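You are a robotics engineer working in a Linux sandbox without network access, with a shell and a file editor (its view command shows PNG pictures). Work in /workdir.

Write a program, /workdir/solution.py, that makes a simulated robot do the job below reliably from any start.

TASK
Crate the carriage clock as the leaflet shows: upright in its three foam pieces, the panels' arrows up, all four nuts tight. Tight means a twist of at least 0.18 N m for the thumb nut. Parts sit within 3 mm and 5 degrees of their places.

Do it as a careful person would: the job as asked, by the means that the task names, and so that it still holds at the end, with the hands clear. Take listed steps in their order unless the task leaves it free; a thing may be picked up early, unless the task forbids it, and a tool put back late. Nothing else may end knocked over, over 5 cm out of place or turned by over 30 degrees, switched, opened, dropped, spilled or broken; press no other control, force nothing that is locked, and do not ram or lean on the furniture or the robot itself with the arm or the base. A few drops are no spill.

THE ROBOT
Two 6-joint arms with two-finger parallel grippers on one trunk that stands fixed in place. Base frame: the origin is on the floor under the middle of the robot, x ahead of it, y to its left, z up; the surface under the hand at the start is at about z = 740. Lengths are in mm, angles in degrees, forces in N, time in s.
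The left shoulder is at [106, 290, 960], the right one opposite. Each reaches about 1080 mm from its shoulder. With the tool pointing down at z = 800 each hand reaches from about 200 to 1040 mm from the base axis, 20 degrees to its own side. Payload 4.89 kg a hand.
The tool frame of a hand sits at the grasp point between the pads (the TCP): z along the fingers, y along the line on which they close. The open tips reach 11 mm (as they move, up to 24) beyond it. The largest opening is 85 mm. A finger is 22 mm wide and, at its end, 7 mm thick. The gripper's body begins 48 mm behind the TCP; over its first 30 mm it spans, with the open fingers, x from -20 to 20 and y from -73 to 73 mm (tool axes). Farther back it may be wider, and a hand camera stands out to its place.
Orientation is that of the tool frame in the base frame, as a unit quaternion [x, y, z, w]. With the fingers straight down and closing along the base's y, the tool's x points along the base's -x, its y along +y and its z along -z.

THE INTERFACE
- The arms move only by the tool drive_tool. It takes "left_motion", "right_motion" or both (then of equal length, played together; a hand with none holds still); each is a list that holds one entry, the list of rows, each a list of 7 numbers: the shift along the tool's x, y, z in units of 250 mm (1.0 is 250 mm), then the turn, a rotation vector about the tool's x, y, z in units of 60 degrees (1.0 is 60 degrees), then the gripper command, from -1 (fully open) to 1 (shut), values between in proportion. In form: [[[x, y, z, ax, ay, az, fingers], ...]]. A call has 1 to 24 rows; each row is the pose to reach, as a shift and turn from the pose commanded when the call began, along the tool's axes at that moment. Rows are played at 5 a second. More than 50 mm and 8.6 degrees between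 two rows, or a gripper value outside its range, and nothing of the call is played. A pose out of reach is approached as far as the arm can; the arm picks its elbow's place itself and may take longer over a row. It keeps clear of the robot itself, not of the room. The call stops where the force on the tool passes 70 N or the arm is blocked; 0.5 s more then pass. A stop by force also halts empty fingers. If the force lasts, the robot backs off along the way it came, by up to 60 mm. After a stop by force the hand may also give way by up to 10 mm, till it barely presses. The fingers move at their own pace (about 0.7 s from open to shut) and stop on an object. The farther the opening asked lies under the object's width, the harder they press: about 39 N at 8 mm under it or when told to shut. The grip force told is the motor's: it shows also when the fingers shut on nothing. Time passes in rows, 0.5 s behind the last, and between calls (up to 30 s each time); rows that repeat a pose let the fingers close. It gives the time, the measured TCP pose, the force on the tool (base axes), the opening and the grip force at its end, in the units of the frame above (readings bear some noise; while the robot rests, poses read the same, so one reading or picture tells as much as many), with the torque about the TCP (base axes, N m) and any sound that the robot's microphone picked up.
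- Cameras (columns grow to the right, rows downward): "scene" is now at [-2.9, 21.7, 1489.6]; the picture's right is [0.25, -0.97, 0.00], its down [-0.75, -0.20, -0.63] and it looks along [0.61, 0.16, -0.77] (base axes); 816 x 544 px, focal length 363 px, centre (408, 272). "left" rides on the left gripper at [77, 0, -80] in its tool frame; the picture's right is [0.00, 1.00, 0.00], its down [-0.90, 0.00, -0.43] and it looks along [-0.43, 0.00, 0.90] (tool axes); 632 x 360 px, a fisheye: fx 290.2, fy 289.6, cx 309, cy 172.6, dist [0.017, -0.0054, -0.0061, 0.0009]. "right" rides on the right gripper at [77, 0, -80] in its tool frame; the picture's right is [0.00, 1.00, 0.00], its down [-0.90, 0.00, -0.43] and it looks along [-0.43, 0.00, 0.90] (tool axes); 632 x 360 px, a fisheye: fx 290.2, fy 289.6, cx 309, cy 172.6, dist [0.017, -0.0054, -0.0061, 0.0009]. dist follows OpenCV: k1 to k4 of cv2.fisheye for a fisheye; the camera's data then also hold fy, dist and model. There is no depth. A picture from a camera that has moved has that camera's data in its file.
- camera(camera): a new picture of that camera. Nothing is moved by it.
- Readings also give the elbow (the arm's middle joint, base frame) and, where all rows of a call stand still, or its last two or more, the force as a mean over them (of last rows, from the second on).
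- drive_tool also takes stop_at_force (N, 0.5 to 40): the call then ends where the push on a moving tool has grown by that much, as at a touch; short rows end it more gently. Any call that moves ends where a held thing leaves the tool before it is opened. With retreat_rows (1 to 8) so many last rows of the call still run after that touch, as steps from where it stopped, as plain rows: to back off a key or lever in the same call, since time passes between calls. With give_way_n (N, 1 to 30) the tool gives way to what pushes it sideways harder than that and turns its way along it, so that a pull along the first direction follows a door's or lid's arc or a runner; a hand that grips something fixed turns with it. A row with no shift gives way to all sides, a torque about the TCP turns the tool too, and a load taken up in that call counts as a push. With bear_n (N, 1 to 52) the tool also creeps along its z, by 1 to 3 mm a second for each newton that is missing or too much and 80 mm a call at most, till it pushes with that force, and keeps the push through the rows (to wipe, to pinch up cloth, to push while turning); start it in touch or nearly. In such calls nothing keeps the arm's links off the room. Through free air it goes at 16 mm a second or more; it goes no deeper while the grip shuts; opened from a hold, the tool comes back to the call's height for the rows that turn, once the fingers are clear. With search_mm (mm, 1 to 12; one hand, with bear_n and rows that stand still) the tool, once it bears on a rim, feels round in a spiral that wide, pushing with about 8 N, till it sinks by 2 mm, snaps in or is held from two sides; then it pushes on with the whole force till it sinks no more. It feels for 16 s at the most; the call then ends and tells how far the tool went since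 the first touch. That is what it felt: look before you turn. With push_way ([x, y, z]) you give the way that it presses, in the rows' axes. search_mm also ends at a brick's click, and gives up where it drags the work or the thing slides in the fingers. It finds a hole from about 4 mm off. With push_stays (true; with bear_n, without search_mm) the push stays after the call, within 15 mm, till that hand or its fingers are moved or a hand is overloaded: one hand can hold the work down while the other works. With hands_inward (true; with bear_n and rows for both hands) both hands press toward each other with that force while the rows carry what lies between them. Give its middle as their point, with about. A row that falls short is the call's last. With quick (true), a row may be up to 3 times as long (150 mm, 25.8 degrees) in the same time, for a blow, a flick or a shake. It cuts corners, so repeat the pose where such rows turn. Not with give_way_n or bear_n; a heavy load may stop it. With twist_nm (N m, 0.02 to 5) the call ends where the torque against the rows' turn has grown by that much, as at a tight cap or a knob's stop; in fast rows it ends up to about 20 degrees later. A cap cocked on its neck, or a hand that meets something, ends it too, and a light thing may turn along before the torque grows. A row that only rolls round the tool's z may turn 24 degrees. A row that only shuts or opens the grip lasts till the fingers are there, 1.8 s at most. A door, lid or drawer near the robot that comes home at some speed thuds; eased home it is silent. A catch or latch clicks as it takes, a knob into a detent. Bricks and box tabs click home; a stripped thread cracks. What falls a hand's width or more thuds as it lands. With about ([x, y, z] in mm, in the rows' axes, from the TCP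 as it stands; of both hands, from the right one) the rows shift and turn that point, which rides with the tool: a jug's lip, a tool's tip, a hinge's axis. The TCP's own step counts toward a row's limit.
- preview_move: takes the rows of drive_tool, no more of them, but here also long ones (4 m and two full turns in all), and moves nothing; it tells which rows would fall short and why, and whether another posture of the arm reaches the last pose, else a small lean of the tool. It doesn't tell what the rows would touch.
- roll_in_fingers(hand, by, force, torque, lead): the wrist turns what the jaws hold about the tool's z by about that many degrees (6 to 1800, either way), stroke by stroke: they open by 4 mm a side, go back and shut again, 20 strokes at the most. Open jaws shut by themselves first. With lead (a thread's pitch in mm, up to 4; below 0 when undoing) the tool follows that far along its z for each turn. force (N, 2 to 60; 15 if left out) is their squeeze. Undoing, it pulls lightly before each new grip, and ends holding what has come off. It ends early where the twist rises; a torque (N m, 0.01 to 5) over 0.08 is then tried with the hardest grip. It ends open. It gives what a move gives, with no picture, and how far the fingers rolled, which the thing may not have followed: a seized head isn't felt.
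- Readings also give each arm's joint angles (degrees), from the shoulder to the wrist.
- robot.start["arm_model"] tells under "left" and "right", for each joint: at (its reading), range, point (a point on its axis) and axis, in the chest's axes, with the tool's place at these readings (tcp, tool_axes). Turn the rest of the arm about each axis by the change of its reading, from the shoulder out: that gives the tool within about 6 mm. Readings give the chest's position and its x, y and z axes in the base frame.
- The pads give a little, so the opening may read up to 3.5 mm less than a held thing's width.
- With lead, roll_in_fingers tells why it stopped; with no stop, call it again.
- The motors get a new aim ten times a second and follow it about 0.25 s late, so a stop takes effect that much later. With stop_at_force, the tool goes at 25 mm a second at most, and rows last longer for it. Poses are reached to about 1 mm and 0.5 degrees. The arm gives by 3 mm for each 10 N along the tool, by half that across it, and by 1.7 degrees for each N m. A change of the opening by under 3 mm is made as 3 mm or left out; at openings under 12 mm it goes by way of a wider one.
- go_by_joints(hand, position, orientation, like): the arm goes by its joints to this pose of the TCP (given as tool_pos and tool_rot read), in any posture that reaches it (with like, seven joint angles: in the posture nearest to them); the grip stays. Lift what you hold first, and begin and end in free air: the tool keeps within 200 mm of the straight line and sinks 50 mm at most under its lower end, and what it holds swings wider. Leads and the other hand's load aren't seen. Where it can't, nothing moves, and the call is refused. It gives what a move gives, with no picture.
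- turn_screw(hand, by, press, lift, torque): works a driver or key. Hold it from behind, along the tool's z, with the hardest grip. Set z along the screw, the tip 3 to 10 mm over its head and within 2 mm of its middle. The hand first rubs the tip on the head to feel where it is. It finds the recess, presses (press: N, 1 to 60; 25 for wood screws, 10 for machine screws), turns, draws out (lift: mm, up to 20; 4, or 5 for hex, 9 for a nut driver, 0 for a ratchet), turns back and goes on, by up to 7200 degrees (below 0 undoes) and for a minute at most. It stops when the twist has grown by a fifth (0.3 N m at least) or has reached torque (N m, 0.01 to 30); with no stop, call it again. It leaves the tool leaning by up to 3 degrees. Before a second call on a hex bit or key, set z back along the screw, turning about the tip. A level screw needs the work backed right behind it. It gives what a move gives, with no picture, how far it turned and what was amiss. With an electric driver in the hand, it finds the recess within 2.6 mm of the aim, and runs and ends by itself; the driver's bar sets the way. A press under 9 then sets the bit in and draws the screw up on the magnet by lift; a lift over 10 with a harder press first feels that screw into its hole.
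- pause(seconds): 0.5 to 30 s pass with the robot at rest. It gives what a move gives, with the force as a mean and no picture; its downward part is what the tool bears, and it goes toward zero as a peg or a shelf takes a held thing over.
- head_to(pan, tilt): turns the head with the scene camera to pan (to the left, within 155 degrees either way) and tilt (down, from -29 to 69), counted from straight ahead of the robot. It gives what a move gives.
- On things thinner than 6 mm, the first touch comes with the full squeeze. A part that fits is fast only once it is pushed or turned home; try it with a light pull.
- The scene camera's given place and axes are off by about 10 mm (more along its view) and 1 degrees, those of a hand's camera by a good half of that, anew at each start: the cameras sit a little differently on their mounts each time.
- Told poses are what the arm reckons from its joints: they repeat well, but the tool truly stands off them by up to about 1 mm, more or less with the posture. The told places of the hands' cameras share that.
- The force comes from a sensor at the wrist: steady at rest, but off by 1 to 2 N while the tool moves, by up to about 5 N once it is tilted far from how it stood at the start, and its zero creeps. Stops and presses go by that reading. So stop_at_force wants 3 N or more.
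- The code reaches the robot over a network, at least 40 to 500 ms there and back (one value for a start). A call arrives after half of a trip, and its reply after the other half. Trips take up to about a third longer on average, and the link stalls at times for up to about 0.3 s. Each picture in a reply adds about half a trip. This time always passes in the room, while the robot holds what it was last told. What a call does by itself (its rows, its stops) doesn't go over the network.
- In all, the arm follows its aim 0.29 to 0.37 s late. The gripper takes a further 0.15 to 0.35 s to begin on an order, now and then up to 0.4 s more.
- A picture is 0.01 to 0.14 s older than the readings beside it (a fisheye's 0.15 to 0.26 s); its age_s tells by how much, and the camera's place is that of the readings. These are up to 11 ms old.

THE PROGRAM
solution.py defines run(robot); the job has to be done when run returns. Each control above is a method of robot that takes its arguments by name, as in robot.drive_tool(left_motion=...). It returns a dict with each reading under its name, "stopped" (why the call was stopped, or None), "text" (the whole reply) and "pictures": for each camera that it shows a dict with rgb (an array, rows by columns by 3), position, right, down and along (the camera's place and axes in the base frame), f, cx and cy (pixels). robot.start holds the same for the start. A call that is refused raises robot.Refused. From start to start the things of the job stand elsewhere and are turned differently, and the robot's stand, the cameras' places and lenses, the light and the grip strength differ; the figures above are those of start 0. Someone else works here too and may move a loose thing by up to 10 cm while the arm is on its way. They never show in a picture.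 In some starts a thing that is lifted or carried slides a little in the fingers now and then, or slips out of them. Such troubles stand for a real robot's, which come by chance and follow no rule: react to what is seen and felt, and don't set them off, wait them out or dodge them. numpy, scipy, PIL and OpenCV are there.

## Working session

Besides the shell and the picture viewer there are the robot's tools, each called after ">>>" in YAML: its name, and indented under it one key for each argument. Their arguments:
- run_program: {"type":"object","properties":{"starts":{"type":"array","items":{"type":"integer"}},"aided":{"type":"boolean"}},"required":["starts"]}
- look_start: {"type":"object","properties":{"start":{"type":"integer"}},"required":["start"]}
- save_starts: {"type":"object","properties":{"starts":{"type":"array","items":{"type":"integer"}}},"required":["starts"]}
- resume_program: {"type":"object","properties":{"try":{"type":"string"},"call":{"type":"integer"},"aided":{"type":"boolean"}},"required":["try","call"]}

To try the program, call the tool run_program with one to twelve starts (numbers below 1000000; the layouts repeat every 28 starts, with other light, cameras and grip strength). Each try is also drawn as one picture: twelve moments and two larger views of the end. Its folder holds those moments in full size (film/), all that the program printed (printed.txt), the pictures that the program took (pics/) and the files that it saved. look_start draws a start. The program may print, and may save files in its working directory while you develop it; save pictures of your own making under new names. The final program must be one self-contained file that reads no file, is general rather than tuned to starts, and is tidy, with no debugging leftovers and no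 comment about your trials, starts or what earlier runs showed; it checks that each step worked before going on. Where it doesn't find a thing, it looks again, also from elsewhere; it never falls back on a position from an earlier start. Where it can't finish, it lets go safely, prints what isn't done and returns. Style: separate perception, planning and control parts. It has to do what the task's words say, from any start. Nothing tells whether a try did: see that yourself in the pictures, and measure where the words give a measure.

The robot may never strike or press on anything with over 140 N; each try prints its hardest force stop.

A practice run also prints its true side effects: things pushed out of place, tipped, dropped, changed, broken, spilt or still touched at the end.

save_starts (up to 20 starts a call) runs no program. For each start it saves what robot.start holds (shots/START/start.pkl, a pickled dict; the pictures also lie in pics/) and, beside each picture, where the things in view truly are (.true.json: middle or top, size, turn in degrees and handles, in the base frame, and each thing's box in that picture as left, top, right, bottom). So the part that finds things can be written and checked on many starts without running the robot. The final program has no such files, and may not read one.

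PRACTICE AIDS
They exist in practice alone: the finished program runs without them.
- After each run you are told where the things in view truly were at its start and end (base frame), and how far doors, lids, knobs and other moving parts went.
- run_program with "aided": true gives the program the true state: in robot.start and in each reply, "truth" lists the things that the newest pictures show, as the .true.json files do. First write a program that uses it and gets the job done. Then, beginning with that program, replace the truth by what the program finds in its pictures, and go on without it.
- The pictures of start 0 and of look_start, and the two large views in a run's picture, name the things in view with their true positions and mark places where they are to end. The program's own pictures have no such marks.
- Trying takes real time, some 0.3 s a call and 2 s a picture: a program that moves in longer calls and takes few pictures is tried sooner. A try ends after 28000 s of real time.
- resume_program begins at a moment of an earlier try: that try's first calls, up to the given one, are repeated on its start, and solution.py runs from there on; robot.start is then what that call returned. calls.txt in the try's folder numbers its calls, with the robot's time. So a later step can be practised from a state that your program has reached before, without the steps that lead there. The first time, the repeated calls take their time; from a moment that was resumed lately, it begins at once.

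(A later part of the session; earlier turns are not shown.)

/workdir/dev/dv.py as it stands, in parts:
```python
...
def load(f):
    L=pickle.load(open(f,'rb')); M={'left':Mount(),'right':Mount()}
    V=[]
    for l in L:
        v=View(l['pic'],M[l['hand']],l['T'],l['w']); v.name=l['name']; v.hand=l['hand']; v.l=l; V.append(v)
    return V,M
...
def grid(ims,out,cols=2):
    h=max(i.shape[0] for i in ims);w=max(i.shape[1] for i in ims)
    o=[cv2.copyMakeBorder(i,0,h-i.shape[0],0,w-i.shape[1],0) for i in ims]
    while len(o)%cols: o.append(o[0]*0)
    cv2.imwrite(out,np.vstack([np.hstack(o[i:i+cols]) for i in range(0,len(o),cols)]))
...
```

```bash
cd /workdir; ls -la . src dev runs; wc -l src/* dev/*.py
```

```text
.:
total 40
drwxr-xr-x  8 agent agent 4096 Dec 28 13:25 .
drwxr-xr-x 22 root  root  4096 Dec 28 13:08 ..
drwxr-xr-x  2 agent agent 4096 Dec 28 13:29 dev
drwxr-xr-x  2 agent agent 4096 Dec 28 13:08 pics
drwxr-xr-x 17 agent agent 4096 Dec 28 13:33 runs
drwxr-xr-x 30 agent agent 4096 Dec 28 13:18 shots
-rw-r--r--  1 agent agent 3748 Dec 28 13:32 solution.py
drwxr-xr-x  2 agent agent 4096 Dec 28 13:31 src
drwxr-xr-x  3 agent agent 4096 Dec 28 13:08 start0

dev:
total 28
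drwxr-xr-x 2 agent agent 4096 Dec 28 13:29 .
drwxr-xr-x 8 agent agent 4096 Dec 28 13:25 ..
-rw-r--r-- 1 agent agent 4846 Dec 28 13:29 dv.py
-rw-r--r-- 1 agent agent 2103 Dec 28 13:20 ex.py
-rw-r--r-- 1 agent agent 1085 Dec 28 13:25 meas.py
-rw-r--r-- 1 agent agent  600 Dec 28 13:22 mont.py

runs:
total 68
drwxr-xr-x 17 agent agent 4096 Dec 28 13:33 .
drwxr-xr-x  8 agent agent 4096 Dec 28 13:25 ..
drwxr-xr-x  4 agent agent 4096 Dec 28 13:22 003_start0
drwxr-xr-x  4 agent agent 4096 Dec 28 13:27 004_start11
drwxr-xr-x  4 agent agent 4096 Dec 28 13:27 004_start12
drwxr-xr-x  4 agent agent 4096 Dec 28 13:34 005_start0
drwxr-xr-x  4 agent agent 4096 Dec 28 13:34 005_start1
drwxr-xr-x  4 agent agent 4096 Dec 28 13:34 005_start10
drwxr-xr-x  4 agent agent 4096 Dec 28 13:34 005_start11
drwxr-xr-x  4 agent agent 4096 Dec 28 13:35 005_start2
drwxr-xr-x  4 agent agent 4096 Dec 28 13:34 005_start3
drwxr-xr-x  4 agent agent 4096 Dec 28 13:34 005_start4
drwxr-xr-x  4 agent agent 4096 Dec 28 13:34 005_start5
drwxr-xr-x  4 agent agent 4096 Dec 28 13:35 005_start6
drwxr-xr-x  4 agent agent 4096 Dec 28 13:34 005_start7
drwxr-xr-x  4 agent agent 4096 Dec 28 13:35 005_start8
drwxr-xr-x  4 agent agent 4096 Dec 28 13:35 005_start9

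src:
total 36
drwxr-xr-x 2 agent agent  4096 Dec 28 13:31 .
drwxr-xr-x 8 agent agent  4096 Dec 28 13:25 ..
-rw-r--r-- 1 agent agent  2761 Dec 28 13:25 a_geometry.py
-rw-r--r-- 1 agent agent  6550 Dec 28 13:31 b_shapes.py
-rw-r--r-- 1 agent agent 13399 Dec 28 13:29 c_camera.py
  103 src/a_geometry.py
  136 src/b_shapes.py
  299 src/c_camera.py
   83 dev/dv.py
   39 dev/ex.py
   21 dev/meas.py
   10 dev/mont.py
  691 total
```

```bash
cd /workdir; cat src/a_geometry.py src/b_shapes.py
```

```text
import itertools
import math
from dataclasses import dataclass, field

import cv2
import numpy as np
from scipy import ndimage
from scipy.spatial.transform import Rotation


# ======================================================================
# Geometry (mm and degrees; a pose is a 4 x 4 matrix)
# ======================================================================

UP = np.array([0.0, 0.0, 1.0])
DOWN = np.diag([-1.0, 1.0, -1.0])     # fingers down, camera on the robot's side


def unit(v):
    v = np.asarray(v, float)
    return v / np.maximum(np.linalg.norm(v, axis=-1, keepdims=True), 1e-9)


def spin(rotvec):
    """Rotation matrix of a rotation vector given in degrees."""
    return Rotation.from_rotvec(np.asarray(rotvec, float), degrees=True).as_matrix()


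def rot_x(angle):
    c, s = math.cos(math.radians(angle)), math.sin(math.radians(angle))
    return np.array([[1.0, 0, 0], [0, c, -s], [0, s, c]])


def rot_y(angle):
    c, s = math.cos(math.radians(angle)), math.sin(math.radians(angle))
    return np.array([[c, 0, s], [0, 1.0, 0], [-s, 0, c]])


def rot_z(angle):
    c, s = math.cos(math.radians(angle)), math.sin(math.radians(angle))
    return np.array([[c, -s, 0], [s, c, 0], [0, 0, 1.0]])


def rotvec_of(rot):
    return Rotation.from_matrix(rot[:3, :3]).as_rotvec(degrees=True)


def pose(position=(0, 0, 0), rot=None):
    T = np.eye(4)
    T[:3, 3] = position
    if rot is not None:
        T[:3, :3] = rot
    return T


def flat_pose(x, y, z, yaw=0.0):
    return pose((x, y, z), rot_z(yaw))


def inv(T):
    return pose(-T[:3, :3].T @ T[:3, 3], T[:3, :3].T)


def apply(T, points):
    return np.asarray(points, float) @ T[:3, :3].T + T[:3, 3]


def shifted(T, by):
    """The pose moved by a vector of the outer frame."""
    return pose(T[:3, 3] + np.asarray(by, float), T[:3, :3])


def yaw_of(T):
    return math.degrees(math.atan2(T[1, 0], T[0, 0]))


def tilt_of(T):
    return math.degrees(math.acos(np.clip(T[2, 2], -1, 1)))


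def wrap(angle, period=360.0):
    return (angle + period / 2) % period - period / 2


def gap(A, B):
    """Distance and angle between two poses."""
    return (float(np.linalg.norm(A[:3, 3] - B[:3, 3])),
            float(np.linalg.norm(rotvec_of(A[:3, :3].T @ B[:3, :3]))))


def blend(A, B, share):
    turn = rotvec_of(A[:3, :3].T @ B[:3, :3])
    return pose(A[:3, 3] + share * (B[:3, 3] - A[:3, 3]), A[:3, :3] @ spin(share * turn))


def frame_with_z(z, x_hint=(1.0, 0.0, 0.0)):
    """A rotation with the given z axis and its x axis nearest to the hint."""
    z = unit(z)
    x = np.asarray(x_hint, float) - z * np.dot(x_hint, z)
    if np.linalg.norm(x) < 1e-3:
        x = np.cross(z, (0.0, 1.0, 0.1))
    x = unit(x)
    return np.column_stack([x, np.cross(z, x), z])
from a_geometry import *


# ======================================================================
# Shapes of the parts and of the hand
# ======================================================================

class Shape:
    """A rigid shape made of blocks (x0, x1, y0, y1, z0, z1), less some cut-outs.

    It holds solid boxes for hiding and clearance tests, and points along its
    edges for matching with pictures. Rings (x, y, z, radius) are drawn circles;
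    rods (x, y, z0, z1, radius) are upright cylinders, seen by their outline.
    """

    def __init__(self, blocks=(), cuts=(), rings=(), rods=(), step=3.0):
        self.boxes = np.zeros((0, 2, 3))
        self._rows = []
        if len(blocks):
            self._add_blocks(np.reshape(blocks, (-1, 3, 2)), np.reshape(cuts, (-1, 3, 2)), step)
        for x, y, z, radius in rings:
            for a in np.linspace(0, 2 * np.pi, int(max(12, 4 * radius / step)), endpoint=False):
                c, s = math.cos(a), math.sin(a)
                self._add_point((x + radius * c, y + radius * s, z), (-s, c, 0), UP, UP, (99, 99), 0)
        for x, y, z0, z1, radius in rods:
            for z, side in itertools.product(np.arange(z0 + 1, z1, step), (-radius, radius)):
                self._add_point((x, y, z), UP, 0 * UP, 0 * UP, (99, 99), side)
        rows = np.array(self._rows)
        self.points, self.tangents = rows[:, 0:3], rows[:, 3:6]
        self.normals = rows[:, 6:12].reshape(-1, 2, 3)
        self.face_widths, self.bulge = rows[:, 12:14], rows[:, 14]
        self.centre = (self.points.min(0) + self.points.max(0)) / 2
        self.radius = float(np.linalg.norm(self.points - self.centre, axis=1).max())

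    def _add_point(self, point, tangent, normal_a, normal_b, widths, bulge):
        self._rows.append([*point, *tangent, *normal_a, *normal_b, *widths, bulge])

    def _add_blocks(self, blocks, cuts, step):
        planes = [np.unique(np.concatenate([blocks[:, k].ravel(), cuts[:, k].ravel()])) for k in range(3)]
        middles = np.stack(np.meshgrid(*[(p[1:] + p[:-1]) / 2 for p in planes], indexing="ij"), -1)

        def covered(boxes):
            inside = (middles[..., None, :] > boxes[:, :, 0]) & (middles[..., None, :] < boxes[:, :, 1])
            return inside.all(-1).any(-1)

        full = covered(blocks) & ~covered(cuts)
        self.boxes = self._merge_cells(full.copy(), planes)
        for axis in range(3):
            order = [axis, (axis + 1) % 3, (axis + 2) % 3]
            self._add_edges(np.pad(full, 1).transpose(order), [planes[k] for k in order], np.eye(3)[order], step)

    @staticmethod
    def _merge_cells(left, planes):
        boxes = []
        while left.any():
            lo = np.argwhere(left)[0]
            hi = lo + 1
            for axis in range(3):
                while hi[axis] < left.shape[axis]:
                    wider = hi + np.eye(3, dtype=int)[axis]
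                    if not left[tuple(map(slice, lo, wider))].all():
                        break
                    hi = wider
            left[tuple(map(slice, lo, hi))] = False
            boxes.append([[planes[k][end[k]] for k in range(3)] for end in (lo, hi)])
        return np.array(boxes, float)

    def _add_edges(self, full, planes, axes, step):
        """Edges along axes[0] lie where one or three of the four cells round a grid line are solid."""
        for j, k in itertools.product(range(len(planes[1])), range(len(planes[2]))):
            around = full[1:-1, j:j + 2, k:k + 2]
            start = 0
            for pattern, run in itertools.groupby(map(tuple, around.reshape(-1, 4))):
                first, start = start, start + len(list(run))
                if sum(pattern) not in (1, 3):
                    continue
                convex = sum(pattern) == 1
                a, b = divmod(pattern.index(convex), 2)
                sign = -1 if convex else 1
                normals = sign * (2 * a - 1) * axes[1], sign * (2 * b - 1) * axes[2]
                cells = full[first + 1]
                widths = (self._face_width(cells[j] != cells[j + 1], planes[2], k, b),
                          self._face_width(cells[:, k] != cells[:, k + 1], planes[1], j, a))
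                lo, hi = planes[0][first], planes[0][start]
                count = int(max(2, round((hi - lo) / step)))
                for t in np.linspace(lo, hi, 2 * count + 1)[1::2]:
                    point = np.array([t, planes[1][j], planes[2][k]]) @ axes
                    self._add_point(point, axes[0], *normals, widths, 0)

    @staticmethod
    def _face_width(is_face, plane, index, upward):
        end = index
        while is_face[end + upward]:
            end += 1 if upward else -1
        return abs(plane[end] - plane[index])


def block(length, width, z0, z1, x=0.0, y=0.0):
    return (x - length / 2, x + length / 2, y - width / 2, y + width / 2, z0, z1)


TABLE_Z = 740.0
CORNERS = [(-1, -1), (1, -1), (1, 1), (-1, 1)]
ROD_OFFSET = 68.0
ROD_XY = [(ROD_OFFSET * a, ROD_OFFSET * b) for a, b in CORNERS]
DECK_Z = 26.0
ROD_TOP_Z = 172.0
NUT_HEIGHT = 14.0
NUT_RADIUS = 14.0


def foam(height, cuts):
    notches = [block(23, 23, 0, height, 63 * a, 63 * b) for a, b in CORNERS]
    return Shape([block(126, 126, 0, height)], notches + cuts)


# Each part has its origin in the middle of its underside (a post: in its middle).
SHAPES = {
    "base": Shape([block(170, 170, 16, DECK_Z)]
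                  + [block(40, 40, 0, 16, 64 * a, 64 * b) for a, b in CORNERS]
                  + [block(104, 10, DECK_Z, 34, y=79 * a) for a in (-1, 1)]
                  + [block(10, 104, DECK_Z, 34, x=79 * a) for a in (-1, 1)],
                  rods=[(x, y, DECK_Z + 10, ROD_TOP_Z - 3, 2.8) for x, y in ROD_XY]),
    "cradle": foam(34, [block(51, 51, 12, 34)]),
    "collar": foam(54, [block(51, 51, 0, 54)]),
    "pad": foam(20, [block(27, 33, 0, 20, x=30 * a) for a in (-1, 1)]),
    "clock": Shape([block(47, 47, 0, 6), block(44.6, 44.6, 6, 62), block(47, 47, 62, 67)]),
    "post": Shape([block(30, 30, -55, 55)],
                  [block(8, 8, -55, 55), block(12, 8, -55, 55, x=15), block(8, 12, -55, 55, y=15)]),
    "panel": Shape([block(116, 6, 0, 109)]),
    "top": Shape([block(170, 170, 0, 6), block(90, 18, 6, 20)], rings=[(x, y, 6, 4.2) for x, y in ROD_XY]),
    "bar": Shape([block(170, 24, 0, 12)], rings=[(ROD_OFFSET * a, 0, 12, 4.2) for a in (-1, 1)]),
    "nut": Shape(rings=[(0, 0, NUT_HEIGHT, NUT_RADIUS), (0, 0, NUT_HEIGHT, 3.3)]),
    "pegboard": Shape([block(110, 110, 0, 8)]),
    "rack": Shape([block(150, 150, 0, 6)]),
}
```

```bash
cd /workdir; cat src/c_camera.py
```

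```text
from b_shapes import *


# ======================================================================
# Perception: hand cameras and the fitting of shapes to their pictures
# ======================================================================

NOMINAL_MOUNT = pose((77.0, 0.0, -80.0), rot_z(90) @ rot_x(-25.55))


class Lens:
    """Projection of a pinhole or fisheye camera, from the data of one of its pictures."""

    def __init__(self, picture):
        self.focal = np.array([picture["f"], picture.get("fy", picture["f"])], float)
        self.middle = np.array([picture["cx"], picture["cy"]], float)
        self.fisheye = picture.get("model") == "fisheye"
        self.dist = np.resize(np.append(picture.get("dist", []), np.zeros(4)), 4)
        self.size = np.array(picture["rgb"].shape[1::-1])

    def _radius(self, angle):
        if not self.fisheye:
            return np.tan(np.minimum(angle, 1.5))
        k, t = self.dist.tolist(), angle * angle
        return angle * (1 + t * (k[0] + t * (k[1] + t * (k[2] + t * k[3]))))

    def project(self, local):
        r = np.hypot(local[..., 0], local[..., 1]) + 1e-6
        scale = self._radius(np.minimum(np.arctan2(r, local[..., 2]), 1.5)) / r
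        return local[..., :2] * scale[..., None] * self.focal.astype(local.dtype) + self.middle.astype(local.dtype)

    def rays(self, pixels):
        d = (np.asarray(pixels, float) - self.middle) / self.focal
        r = np.linalg.norm(d, axis=-1, keepdims=True) + 1e-9
        angles = np.linspace(0, 1.45, 400)
        angle = np.interp(r, self._radius(angles), angles)
        return np.concatenate([d / r * np.sin(angle), np.cos(angle)], -1)

    def covers(self, pixels, margin=4):
        inside = ((pixels > margin) & (pixels < self.size - 1 - margin)).all(-1)
        return inside & (np.linalg.norm((pixels - self.middle) / self.focal, axis=-1) < 1.04)


class Mount:
    """Where a camera truly sits on its hand."""

    def __init__(self):
        self.T = NOMINAL_MOUNT.copy()


class View:
    """One picture of a hand camera, with the pose and opening of that hand."""

    def __init__(self, picture, mount, tool, opening):
        self.rgb = np.ascontiguousarray(picture["rgb"][..., :3], np.uint8)
        self.lens = Lens(picture)
        self.mount = mount
        self.opening = opening
        left, _, right = np.linalg.svd(np.column_stack([picture[k] for k in ("right", "down", "along")]))
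        self.tool = pose(tool[:3, 3], left @ right @ NOMINAL_MOUNT[:3, :3].T)

    @property
    def camera(self):
        return self.tool @ self.mount.T

    def project(self, points):
        camera = self.camera.astype(points.dtype)
        return self.lens.project((points - camera[:3, 3]) @ camera[:3, :3])

    def hits_plane(self, pixels, z):
        camera = self.camera
        rays = self.lens.rays(pixels) @ camera[:3, :3].T
        return camera[:3, 3] + rays * ((z - camera[2, 3]) / np.minimum(rays[..., 2:], -1e-3))


def sample(image, pixels):
    """Bilinear look-up of an image at an array of pixel positions."""
    flat = np.asarray(pixels, np.float32).reshape(-1, 2)
    padded = np.resize(flat, (max(1, -(-len(flat) // 1024)), 1024, 2))
    values = cv2.remap(image, padded, None, cv2.INTER_LINEAR, borderMode=cv2.BORDER_REPLICATE)
    return values.reshape(-1, *image.shape[2:])[:len(flat)].reshape(*pixels.shape[:-1], *image.shape[2:])


@dataclass(eq=False)
class Body:
    """A shape at a pose: in the base frame, or in the tool frame if it rides on the hand."""
    kind: str
    T: np.ndarray
    on_hand: bool = False
    shape: Shape = None
    support: float = 0.0

    def __post_init__(self):
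        self.shape = self.shape or SHAPES[self.kind]

    def pose_in(self, view):
        return view.tool @ self.T if self.on_hand else self.T

    @property
    def centre(self):
        return apply(self.T, self.shape.centre)


def rays_blocked(starts, eye, boxes, skip=1.5):
    """Which of the lines from the starts to the eye pass through any of the boxes."""
    way = (eye - starts).astype(np.float32)
    length = np.linalg.norm(way, axis=1, keepdims=True)
    slope = length / np.where(np.abs(way) < 1e-4, 1e-4, way)
    starts, boxes = starts.astype(np.float32), boxes.astype(np.float32)
    near, far = np.float32(skip), length
    for k in range(3):
        a = (boxes[:, 0, k] - starts[:, k, None]) * slope[:, k, None]
        b = (boxes[:, 1, k] - starts[:, k, None]) * slope[:, k, None]
        near, far = np.maximum(near, np.minimum(a, b)), np.minimum(far, np.maximum(a, b))
    return (near < far).any(1)


def tip_reach(opening):
    """How far the finger tips reach beyond the TCP; they swing on a four-bar linkage."""
    return -32.6 + math.sqrt(57.15 ** 2 - (min(opening, 86) / 2 - 5.2) ** 2)


def finger_boxes(opening, margin=0.0):
    """Boxes (tool frame) that hold the pads, the finger links and the palm."""
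    half, tip = opening / 2, tip_reach(opening)
    side = [(11, half, half + 8, tip - 38, tip),
            (11, half, half + 15, tip - 38, tip - 16),
            (14, half - 2, half + 26, tip - 48, tip - 34),
            (19, min(half - 2, 10), max(half + 31, 52), -80, tip - 46)]
    boxes = [((-x, a, z0), (x, b, z1)) for x, a, b, z0, z1 in side]
    boxes += [((-x, -b, z0), (x, -a, z1)) for x, a, b, z0, z1 in side]
    boxes.append(((-20, -38, -80), (20, 38, -48)))
    return np.array(boxes, float) + margin * np.array([[-1.0], [1.0]])


def hidden(points, view, bodies, fingers=True):
    """Which points the view cannot see for the bodies or its own fingers."""
    eye = view.camera[:3, 3]
    blocked = np.zeros(len(points), bool)
    if not len(points):
        return blocked
    middle = points.mean(0)
    way, reach = middle - eye, np.linalg.norm(points - middle, axis=1).max()
    screens = [(view.tool, finger_boxes(view.opening, 1.0))] if fingers else []
    for body in bodies:
        T = body.pose_in(view)
        offset = apply(T, body.shape.centre) - eye
        along = np.clip(offset @ way / (way @ way), 0, 1)
        if len(body.shape.boxes) and np.linalg.norm(offset - along * way) < body.shape.radius + reach * along + 5:
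            screens.append((T, body.shape.boxes))
    for T, boxes in screens:
        back = inv(T)
        blocked |= rays_blocked(apply(back, points), apply(back, eye), boxes)
    return blocked


def visible_edges(body, view, others, spacing=2.5):
    """Edge points of a body that a view shows well: indices, places, pixels and pixel normals."""
    shape, T, eye = body.shape, body.pose_in(view), view.camera[:3, 3]
    sight = apply(inv(T), eye) - shape.points
    distance = np.linalg.norm(sight, axis=1)
    sight /= distance[:, None]
    scale = view.lens.focal[0] / distance
    facing = np.einsum("nij,nj->ni", shape.normals, sight)
    thin = (facing.min(1) > 0) & ((facing * shape.face_widths).min(1) * scale < 3.0)
    across = np.cross(shape.tangents, sight)
    usable = ((facing.max(1) > 0.03) | (shape.bulge != 0)) & ~thin & (np.linalg.norm(across, axis=1) > 0.25)
    index = np.flatnonzero(usable)
    index = index[::max(1, int(spacing / (3.0 * scale.mean())))]
    local = shape.points[index] + shape.bulge[index, None] * unit(across[index])
    points = apply(T, local)
    pixels = view.project(points)
    keep = view.lens.covers(pixels)
    probes = apply(T, local + 0.4 * shape.normals[index].sum(1))[keep]
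    screens = [body] + [other for other in others if other is not body]
    keep[keep] = ~hidden(probes, view, screens, fingers=body.kind != "fingers")
    index, points, pixels = index[keep], points[keep], pixels[keep]
    along = unit(view.project(points + 0.5 * shape.tangents[index] @ T[:3, :3].T) - pixels)
    return index, points, pixels, along[:, ::-1] * (-1, 1)


def find_steps(view, pixels, normals, reach):
    """The three best colour steps across each edge point: offsets (pixels) and strengths."""
    offsets = np.arange(-reach - 2, reach + 2.1, 0.5)
    lines = pixels[:, None] + offsets[:, None] * normals[:, None]
    along = (normals[:, ::-1] * (-1, 1))[:, None]
    strips = [sample(view.rgb, lines + t * along).astype(np.float32) for t in (-1.3, 0.0, 1.3)]
    profile = (strips[0] + strips[1] + strips[2]) / 3
    slope = np.linalg.norm(ndimage.gaussian_filter1d(profile, 1.3, axis=1, order=1), axis=2) * 2
    sideways = np.linalg.norm(ndimage.gaussian_filter1d(strips[2] - strips[0], 1.3, axis=1), axis=2) / 2.6
    before, middle, after = slope[:, 2:-4], slope[:, 3:-3], slope[:, 4:-2]
    strength = (middle - 1.2 * sideways[:, 3:-3]) / np.sqrt((profile[:, 3:-3].mean(2) + 25) / 150)
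    strength = np.where((middle > before) & (middle >= after), np.maximum(strength, 0), 0)
    fine = offsets[3:-3] + 0.25 * (after - before) / np.maximum(2 * middle - before - after, 1e-3)
    best = np.argsort(-strength * np.exp(-0.5 * (offsets[3:-3] / (reach + 1)) ** 2), axis=1)[:, :3]
    return np.take_along_axis(fine, best, 1), np.take_along_axis(strength, best, 1)


def step_weight(strength):
    return strength ** 2 / (strength ** 2 + 6.0 ** 2)


@dataclass
class EdgeMatch:
    """Colour steps found near the edges of one body in one view."""
    body: Body
    view: View
    index: np.ndarray
    points: np.ndarray
    gradient: np.ndarray     # pixels across the edge for each mm that its point moves
    offsets: np.ndarray
    strengths: np.ndarray

    def agreement(self, tolerance=1.0):
        return (step_weight(self.strengths) * np.exp(-0.5 * (self.offsets / tolerance) ** 2)).max(1)


def match_edges(body, view, others, reach):
    index, points, pixels, normals = visible_edges(body, view, others)
    if len(index) < 3:
        return None
    moved = view.project(points[:, None] + 0.1 * np.eye(3))
    gradient = np.einsum("nkj,nj->nk", moved - pixels[:, None], normals) / 0.1
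    return EdgeMatch(body, view, index, points, gradient, *find_steps(view, pixels, normals, reach))


def twist_pose(twist):
    return pose(twist[:3], spin(twist[3:]))


def twist_between(A, B):
    D = inv(A) @ B
    return np.concatenate([D[:3, 3], rotvec_of(D)])


def twist_rows(T, points, gradient):
    """How pixel offsets change with a small shift (mm) and turn (degrees) of the frame T."""
    local = gradient @ T[:3, :3]
    return np.hstack([local, np.radians(np.cross(apply(inv(T), points), local))])


# How far a pose is expected to lie from its first guess: x, y, z (mm), then turns (degrees).
RESTING = (30, 30, 0.5, 0.05, 0.05, 20)
FREE = (20, 20, 20, 20, 20, 20)
MOUNT_SPREAD = (5, 5, 5, 1, 1, 1)
ARM_SPREAD = (0.25, 0.25, 0.25, 0.03, 0.03, 0.03)


def fit(free, views, others=(), fixed=(), reaches=(8, 5, 3, 2), arm_spread=None):
    """Move bodies and mounts until the bodies' edges lie on colour steps in the views.

    free maps each body or mount to its expected spread. Fixed bodies are matched but stay;
    the others only hide things. With arm_spread each view's pose may give a little, too.
    Sets each body's support: the share of its visible edges that the pictures confirm.
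    """
    free = dict(free)
    bodies = [b for b in free if isinstance(b, Body)] + list(fixed)
    screens = bodies + [b for b in others if b not in bodies]
    if arm_spread is not None:
        free.update({view: arm_spread for view in views})
    name = {item: "tool" if isinstance(item, View) else "T" for item in free}
    guess = {item: getattr(item, name[item]).copy() for item in free}
    column = {item: 6 * k for k, item in enumerate(free)}
    stiffness = 1.0 / np.concatenate([np.asarray(s, float) for s in free.values()]) ** 2

    def matches_at(reach):
        pairs = [(b, v) for v in views for b in bodies if getattr(b, "only_in", v) is v]
        return [m for m in (match_edges(b, v, screens, reach) for b, v in pairs) if m]

    for reach in reaches:
        terms = []
        for m in matches_at(reach):
            frames = [(m.body, m.body.pose_in(m.view), 1), (m.view.mount, m.view.camera, -1)]
            if not m.body.on_hand:
                frames.append((m.view, m.view.tool, -1))
            frames = [f for f in frames if f[0] in free]
            if frames:
                terms.append((m, np.concatenate([column[item] + np.arange(6) for item, _, _ in frames]),
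                              np.hstack([sign * twist_rows(T, m.points, m.gradient) for _, T, sign in frames])))
        away = np.concatenate([twist_between(guess[item], getattr(item, name[item])) for item in free])
        step = np.zeros(len(away))
        for scale in np.geomspace(0.7 * reach, max(0.6, 0.2 * reach), 4):
            H, b = np.diag(stiffness), -stiffness * away
            for m, columns, J in terms:
                misfit = (m.offsets - (J @ step[columns])[:, None]) / scale
                weights = step_weight(m.strengths) * np.exp(-0.5 * misfit ** 2)
                pick = np.arange(len(J)), weights.argmax(1)
                weighted = J.T * weights[pick]
                H[np.ix_(columns, columns)] += weighted @ J
                b[columns] += weighted @ m.offsets[pick]
            step = np.linalg.solve(H, b)
        for item, k in column.items():
            setattr(item, name[item], getattr(item, name[item]) @ twist_pose(step[k:k + 6]))

    matches = matches_at(2)
    for body in bodies:
        votes = np.concatenate([m.agreement() for m in matches if m.body is body] + [np.zeros(5)])
        body.support = float(votes.mean())
    return matches
```

```bash
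cd /workdir; cat dev/ex.py dev/dv.py; cat solution.py
```

```text
import numpy as np, pickle, time
from scipy.spatial.transform import Rotation as Rot
def pose(p,R):
    T=np.eye(4);T[:3,:3]=R;T[:3,3]=p;return T
def Rz(a): return Rot.from_euler('z',a,degrees=True).as_matrix()
def Ry(a): return Rot.from_euler('y',a,degrees=True).as_matrix()
def Rx(a): return Rot.from_euler('x',a,degrees=True).as_matrix()
DOWN=np.diag([-1.,1,-1])
CAM=np.array([77,0,-80.]); 
class X:
    def __init__(s,robot):
        s.r=robot; s.last=robot.start; s.g={'left':-1,'right':-1}; s.n=0; s.log=[]
    def T(s,h): return pose(s.last[h+'_tool_pos'],Rot.from_quat(s.last[h+'_tool_rot']).as_matrix())
    def go(s,h,T,g=None,step=45,astep=8,hold=0,**kw):
        if g is not None: s.g[h]=g
        for it in range(8):
            A=s.T(h); D=np.linalg.inv(A)@T
            rv=Rot.from_matrix(D[:3,:3]).as_rotvec(degrees=True); d=D[:3,3]
            n=int(max(1,np.ceil(np.linalg.norm(d)/step),np.ceil(np.linalg.norm(rv)/astep)))
            rows=[[*(d*k/n/250),*(rv*k/n/60),s.g[h]] for k in range(1,min(n,24-hold)+1)]
            rows+=[rows[-1]]*hold
            s.last=s.r.drive_tool(**{h+'_motion':[[list(map(float,x)) for x in rows]]},**kw)
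            if n<=24-hold or s.last['stopped']: break
        e=np.linalg.inv(T)@s.T(h)
        print('go',h,np.round(T[:3,3],1),'err',np.round(s.T(h)[:3,3]-T[:3,3],2),np.round(Rot.from_matrix(e[:3,:3]).as_rotvec(degrees=True),2),'F',s.last[h+'_force'],'w',s.last[h+'_grip_width'],s.last['stopped'],'t',s.last['t'])
        return s.last
    def snap(s,h,name):
        r=s.r.camera(camera=h); s.last={**s.last,**r}
        p=r['pictures'][h]
        s.log.append(dict(name=name,hand=h,pic=p,T=s.T(h),truth=r.get('truth'),w=s.last[h+'_grip_width']))
        return p
    def look(s,h,name,target,dist,yaw=0,pitch=0):
        """pitch: camera axis angle from straight down, toward heading yaw"""
        R=Rz(yaw)@Ry(-(pitch-25.5))@DOWN
        al=R@np.array([-0.43,0,0.903])
        c=np.array(target,float)-al*dist
        s.go(h,pose(c-R@CAM,R),hold=1)
        return s.snap(h,name)
    def save(s,f='log.pkl'): pickle.dump(s.log,open(f,'wb'))
import sys,pickle,json,time,glob
sys.path.insert(0,'/workdir/src'); sys.path.insert(0,'/workdir/dev')
from c_camera import *
np.set_printoptions(suppress=True,precision=2,linewidth=170)
KIND={'crate base':'base','foam cradle':'cradle','foam collar':'collar','foam pad':'pad','carriage clock':'clock','corner post':'post','side panel':'panel','crate top':'top','clamp bar':'bar'}
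def truth_list(s):
    T={}
    for c in ['scene','left','right']:
        for t in json.load(open(f'/workdir/shots/{s%28}/pics/000_{c}.true.json'))['things']: T[(t['name'],tuple(t['centre']))]=t
    return list(T.values())
def truth_bodies(tl,tilted=False):
    B=[]
    for t in tl:
        k=KIND[t['name']]
        if t['tilt'] and not tilted: continue
        c=t['centre']; B.append(Body(k,flat_pose(c[0],c[1],c[2] if k=='post' else t['foot_top_z'][0],t['yaw'])))
    return B
def load(f):
    L=pickle.load(open(f,'rb')); M={'left':Mount(),'right':Mount()}
    V=[]
    for l in L:
        v=View(l['pic'],M[l['hand']],l['T'],l['w']); v.name=l['name']; v.hand=l['hand']; v.l=l; V.append(v)
    return V,M
def overlay(v,bodies,sc=2,crop=None,others=()):
    im=cv2.resize(v.rgb[:,:,::-1].copy(),None,fx=sc,fy=sc,interpolation=cv2.INTER_CUBIC)
    for b in bodies:
        if getattr(b,'only_in',v) is not v: continue
        m=match_edges(b,v,list(bodies)+list(others),2)
        if m is None: continue
        for p,a in zip(v.project(m.points),m.agreement()):
            q=((p+.5)*sc-.5)*16
            cv2.circle(im,(int(q[0]),int(q[1])),14,(0,255,0) if a>.4 else (255,0,255),-1,cv2.LINE_AA,4)
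    if crop is not None: x0,y0,x1,y1=[int(c*sc) for c in crop]; im=im[y0:y1,x0:x1].copy()
    cv2.putText(im,str(getattr(v,'name','')),(5,20),0,.6,(0,255,255),2)
    return im
def grid(ims,out,cols=2):
    h=max(i.shape[0] for i in ims);w=max(i.shape[1] for i in ims)
    o=[cv2.copyMakeBorder(i,0,h-i.shape[0],0,w-i.shape[1],0) for i in ims]
    while len(o)%cols: o.append(o[0]*0)
    cv2.imwrite(out,np.vstack([np.hstack(o[i:i+cols]) for i in range(0,len(o),cols)]))
def rect(v,T,half,res=0.25,dots=10):
    g=np.arange(-half,half,res)+res/2; X,Y=np.meshgrid(g,-g)
    uv=v.project(apply(T,np.stack([X,Y,0*X],-1))).astype(np.float32)
    o=cv2.remap(np.ascontiguousarray(v.rgb[:,:,::-1]),uv[...,0],uv[...,1],cv2.INTER_CUBIC)
    if dots:
      for k in range(-int(half//dots)*dots,int(half),dots):
        for a in range(-int(half//dots)*dots,int(half),dots):
            cv2.circle(o,(int((k+half)/res),int((half-a)/res)),1,(255,0,0) if a and k else (0,0,255),-1)
    return o
def dims(ms,kind):
    """least squares on the plane coordinates of a shape"""
    rows=[];keys={}
    for m in ms:
        if m.body.kind!=kind: continue
        s=m.body.shape; g=m.gradient@m.body.pose_in(m.view)[:3,:3]
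        w=step_weight(m.strengths)*np.exp(-.5*(m.offsets/1.5)**2); k=w.argmax(1)
        for i,ix in enumerate(m.index):
            if s.bulge[ix] or np.allclose(s.normals[ix,0],s.normals[ix,1]): continue
            r={}
            for n in s.normals[ix]:
                ax=int(np.abs(n).argmax()); c=round(s.points[ix,ax],2); sg=1 if ax==2 else np.sign(c)
                key=('xyz'[ax],float(c if ax==2 else abs(c))); keys.setdefault(key,len(keys)); r[keys[key]]=g[i,ax]*sg
            rows.append((r,m.offsets[i,k[i]],w[i,k[i]]))
    A=np.zeros((len(rows),len(keys)));b=np.array([r[1] for r in rows]);w=np.array([r[2] for r in rows])
    for i,r in enumerate(rows):
        for k,x in r[0].items(): A[i,k]=x
    H=A.T*w@A+np.eye(len(keys))*.3; x=np.linalg.solve(H,A.T*w@b); sd=np.sqrt(np.diag(np.linalg.inv(H)))
    print(kind,' '.join('%s%g>%.1f(%.1f)'%(k[0],k[1],k[1]+x[i],sd[i]) for k,i in sorted(keys.items())))
def lens_check(ms,B,M):
    """joint linear solve incl. focal scale, cx, cy, k1"""
    nb=len(B); A=[];y=[];W=[]
    for m in ms:
        v=m.view; J=np.zeros((len(m.index),6*nb+10)); k=B.index(m.body)
        J[:,6*k:6*k+6]=twist_rows(m.body.pose_in(v),m.points,m.gradient); J[:,6*nb:6*nb+6]=-twist_rows(v.camera,m.points,m.gradient)
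        px=v.project(m.points); tan=unit(v.project(m.points+.5*m.body.shape.tangents[m.index]@m.body.T[:3,:3].T)-px); n=tan[:,::-1]*(-1,1)
        d=px-v.lens.middle; r2=(d**2).sum(1)/290**2
        J[:,-4]=(n*d).sum(1)/100; J[:,-3:-1]=n; J[:,-1]=(n*d).sum(1)*r2/100
        w=step_weight(m.strengths)*np.exp(-.5*(m.offsets/1.)**2); p=(np.arange(len(J)),w.argmax(1))
        A.append(J);y.append(m.offsets[p]);W.append(w[p])
    A=np.vstack(A);y=np.concatenate(y);W=np.concatenate(W)
    P=1/np.concatenate([np.tile([30,30,.05,.01,.01,20],nb),MOUNT_SPREAD,[1,3,3,1]])**2
    H=A.T*W@A+np.diag(P); x=np.linalg.solve(H,A.T*W@y)
    print('lens f%,cx,cy,k1%',x[-4:],'sd',np.sqrt(np.diag(np.linalg.inv(H)))[-4:],'mount',x[-10:-4],'rms',np.sqrt((W*y*y).sum()/W.sum()),np.sqrt((W*(y-A@x)**2).sum()/W.sum()))
import numpy as np, pickle, time
from scipy.spatial.transform import Rotation as Rot
def pose(p,R):
    T=np.eye(4);T[:3,:3]=R;T[:3,3]=p;return T
def Rz(a): return Rot.from_euler('z',a,degrees=True).as_matrix()
def Ry(a): return Rot.from_euler('y',a,degrees=True).as_matrix()
def Rx(a): return Rot.from_euler('x',a,degrees=True).as_matrix()
DOWN=np.diag([-1.,1,-1])
CAM=np.array([77,0,-80.]); 
class X:
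    def __init__(s,robot):
        s.r=robot; s.last=robot.start; s.g={'left':-1,'right':-1}; s.n=0; s.log=[]
    def T(s,h): return pose(s.last[h+'_tool_pos'],Rot.from_quat(s.last[h+'_tool_rot']).as_matrix())
    def go(s,h,T,g=None,step=45,astep=8,hold=0,**kw):
        if g is not None: s.g[h]=g
        for it in range(8):
            A=s.T(h); D=np.linalg.inv(A)@T
            rv=Rot.from_matrix(D[:3,:3]).as_rotvec(degrees=True); d=D[:3,3]
            n=int(max(1,np.ceil(np.linalg.norm(d)/step),np.ceil(np.linalg.norm(rv)/astep)))
            rows=[[*(d*k/n/250),*(rv*k/n/60),s.g[h]] for k in range(1,min(n,24-hold)+1)]
            rows+=[rows[-1]]*hold
            s.last=s.r.drive_tool(**{h+'_motion':[[list(map(float,x)) for x in rows]]},**kw)
            if n<=24-hold or s.last['stopped']: break
        e=np.linalg.inv(T)@s.T(h)
        print('go',h,np.round(T[:3,3],1),'err',np.round(s.T(h)[:3,3]-T[:3,3],2),np.round(Rot.from_matrix(e[:3,:3]).as_rotvec(degrees=True),2),'F',s.last[h+'_force'],'w',s.last[h+'_grip_width'],s.last['stopped'],'t',s.last['t'])
        return s.last
    def snap(s,h,name):
        r=s.r.camera(camera=h); s.last={**s.last,**r}
        p=r['pictures'][h]
        s.log.append(dict(name=name,hand=h,pic=p,T=s.T(h),truth=r.get('truth'),w=s.last[h+'_grip_width']))
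        return p
    def look(s,h,name,target,dist,yaw=0,pitch=0):
        """pitch: camera axis angle from straight down, toward heading yaw"""
        R=Rz(yaw)@Ry(-(pitch-25.5))@DOWN
        al=R@np.array([-0.43,0,0.903])
        c=np.array(target,float)-al*dist
        s.go(h,pose(c-R@CAM,R),hold=1)
        return s.snap(h,name)
    def save(s,f='log.pkl'): pickle.dump(s.log,open(f,'wb'))
def both(x,TL,TR):
    for it in range(4):
        mv={};n=1
        for h,T in (('left',TL),('right',TR)):
            D=np.linalg.inv(x.T(h))@T; rv=Rot.from_matrix(D[:3,:3]).as_rotvec(degrees=True); mv[h]=(D[:3,3],rv)
            n=int(max(n,np.ceil(np.linalg.norm(D[:3,3])/48),np.ceil(np.linalg.norm(rv)/8.3)))
        kw={h+'_motion':[[[float(a) for a in [*(d*k/n/250),*(rv*k/n/60),-1]] for k in range(1,min(n,24)+1)]] for h,(d,rv) in mv.items()}
        x.last=x.r.drive_tool(**kw)
        if n<=24: break
    for h,T in (('left',TL),('right',TR)):
        e=np.linalg.norm(x.T(h)[:3,3]-T[:3,3])
        if e>5: print(h,T[:3,3].round(),round(e),x.last['stopped'])
def camp(c,yaw,pitch):
    R=Rz(yaw)@Ry(-(pitch-25.5))@DOWN
    return pose(np.array(c,float)-R@CAM,R)
def run(robot):
    import sys,os
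    x=X(robot)
    x.go=lambda *a,**k:None
    first=True
    for i,(yl,yr) in enumerate([(600,0),(370,-230),(140,-460)]):
        for X_,p in [(420,5),(610,5),(800,5)][::(1 if i!=1 else -1)]:
            both(x,camp([X_,yl,1160],0,p),camp([X_,yr,1160],0,p))
            x.snap('left','s%d_%d'%(X_,yl)); x.snap('right','s%d_%d'%(X_,yr))
    tr=robot.start['truth']
    P=np.array([t['centre'] for t in tr if t['name']=='corner post']); c=(P.min(0)+P.max(0))/2; c[2]=780
    park=pose([400,650,1080],DOWN)
    both(x,park,pose([c[0],c[1]-100,1080],DOWN))
    for yaw,p,d in [(90,35,340),(45,25,320),(0,0,330),(0,35,340),(-45,25,320),(-90,35,340)]:
        R=Rz(yaw)@Ry(-(p-25.5))@DOWN; al=R@np.array([-0.43,0,0.903])
        both(x,park,camp(c-al*d,yaw,p)); x.snap('right','p%d_%d'%(yaw,p))
    for l in x.log: l['truth']=None
    x.save()
```

View /workdir/start0/pics/000_scene.png

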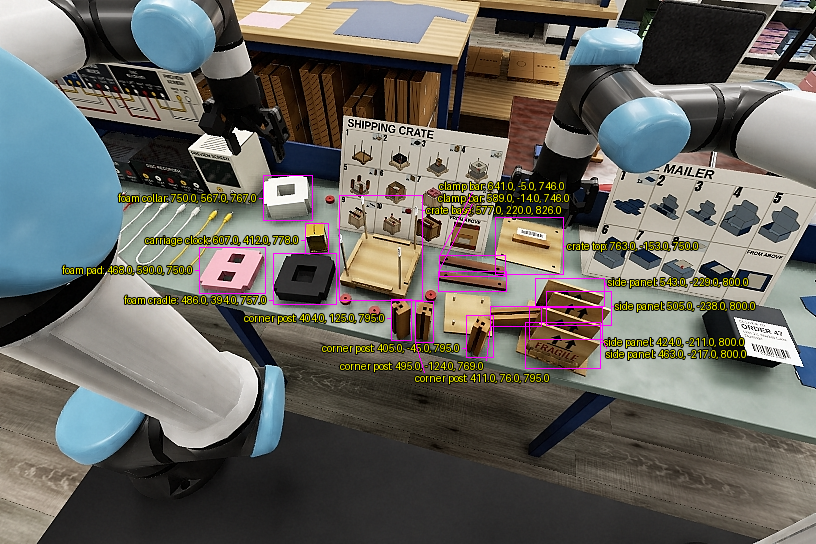

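```bash
cd /workdir; cat > /tmp/v1.py <<'E'
from dv import *
import sys
s=sys.argv[1]
V,M=load(f'runs/005_start{s}/log.pkl')
ims=[]
for v in V:
    im=v.rgb[:,:,::-1].copy(); cv2.putText(im,v.name,(5,20),0,.6,(0,255,255),2); ims.append(im)
grid(ims[:12],'/tmp/a.png',3); grid(ims[12:],'/tmp/b.png',3)
print(len(V))
E
PYTHONPATH=dev python /tmp/v1.py 3; ls pics start0/pics
```

```text
pics:

start0/pics:
000_left.json
000_left.png
000_right.json
000_right.png
000_scene.json
000_scene.pngTraceback (most recent call last):
  File "/tmp/v1.py", line 1, in <module>
    from dv import *
  File "/workdir/dev/dv.py", line 3, in <module>
    from c_camera import *
  File "/workdir/src/c_camera.py", line 1, in <module>
    from b_shapes import *
  File "/workdir/src/b_shapes.py", line 1, in <module>
    from a_geometry import *
  File "/workdir/src/a_geometry.py", line 5, in <module>
    import cv2
ModuleNotFoundError: No module named 'cv2'
```

```bash
cd /workdir; echo $PYTHONPATH; cat > /workdir/dev/py <<'E'
#!/bin/bash
cd /workdir; PYTHONDONTWRITEBYTECODE=1 PYTHONPATH=/workdir/dev:/workdir/src:$PYTHONPATH exec python "$@"
E
chmod +x dev/py; dev/py /tmp/v1.py 3; nproc; free -m
```

```text
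24
2
               total        used        free      shared  buff/cache   available
Mem:            3984         396        3394          13         415        3587
Swap:              0           0           0
```

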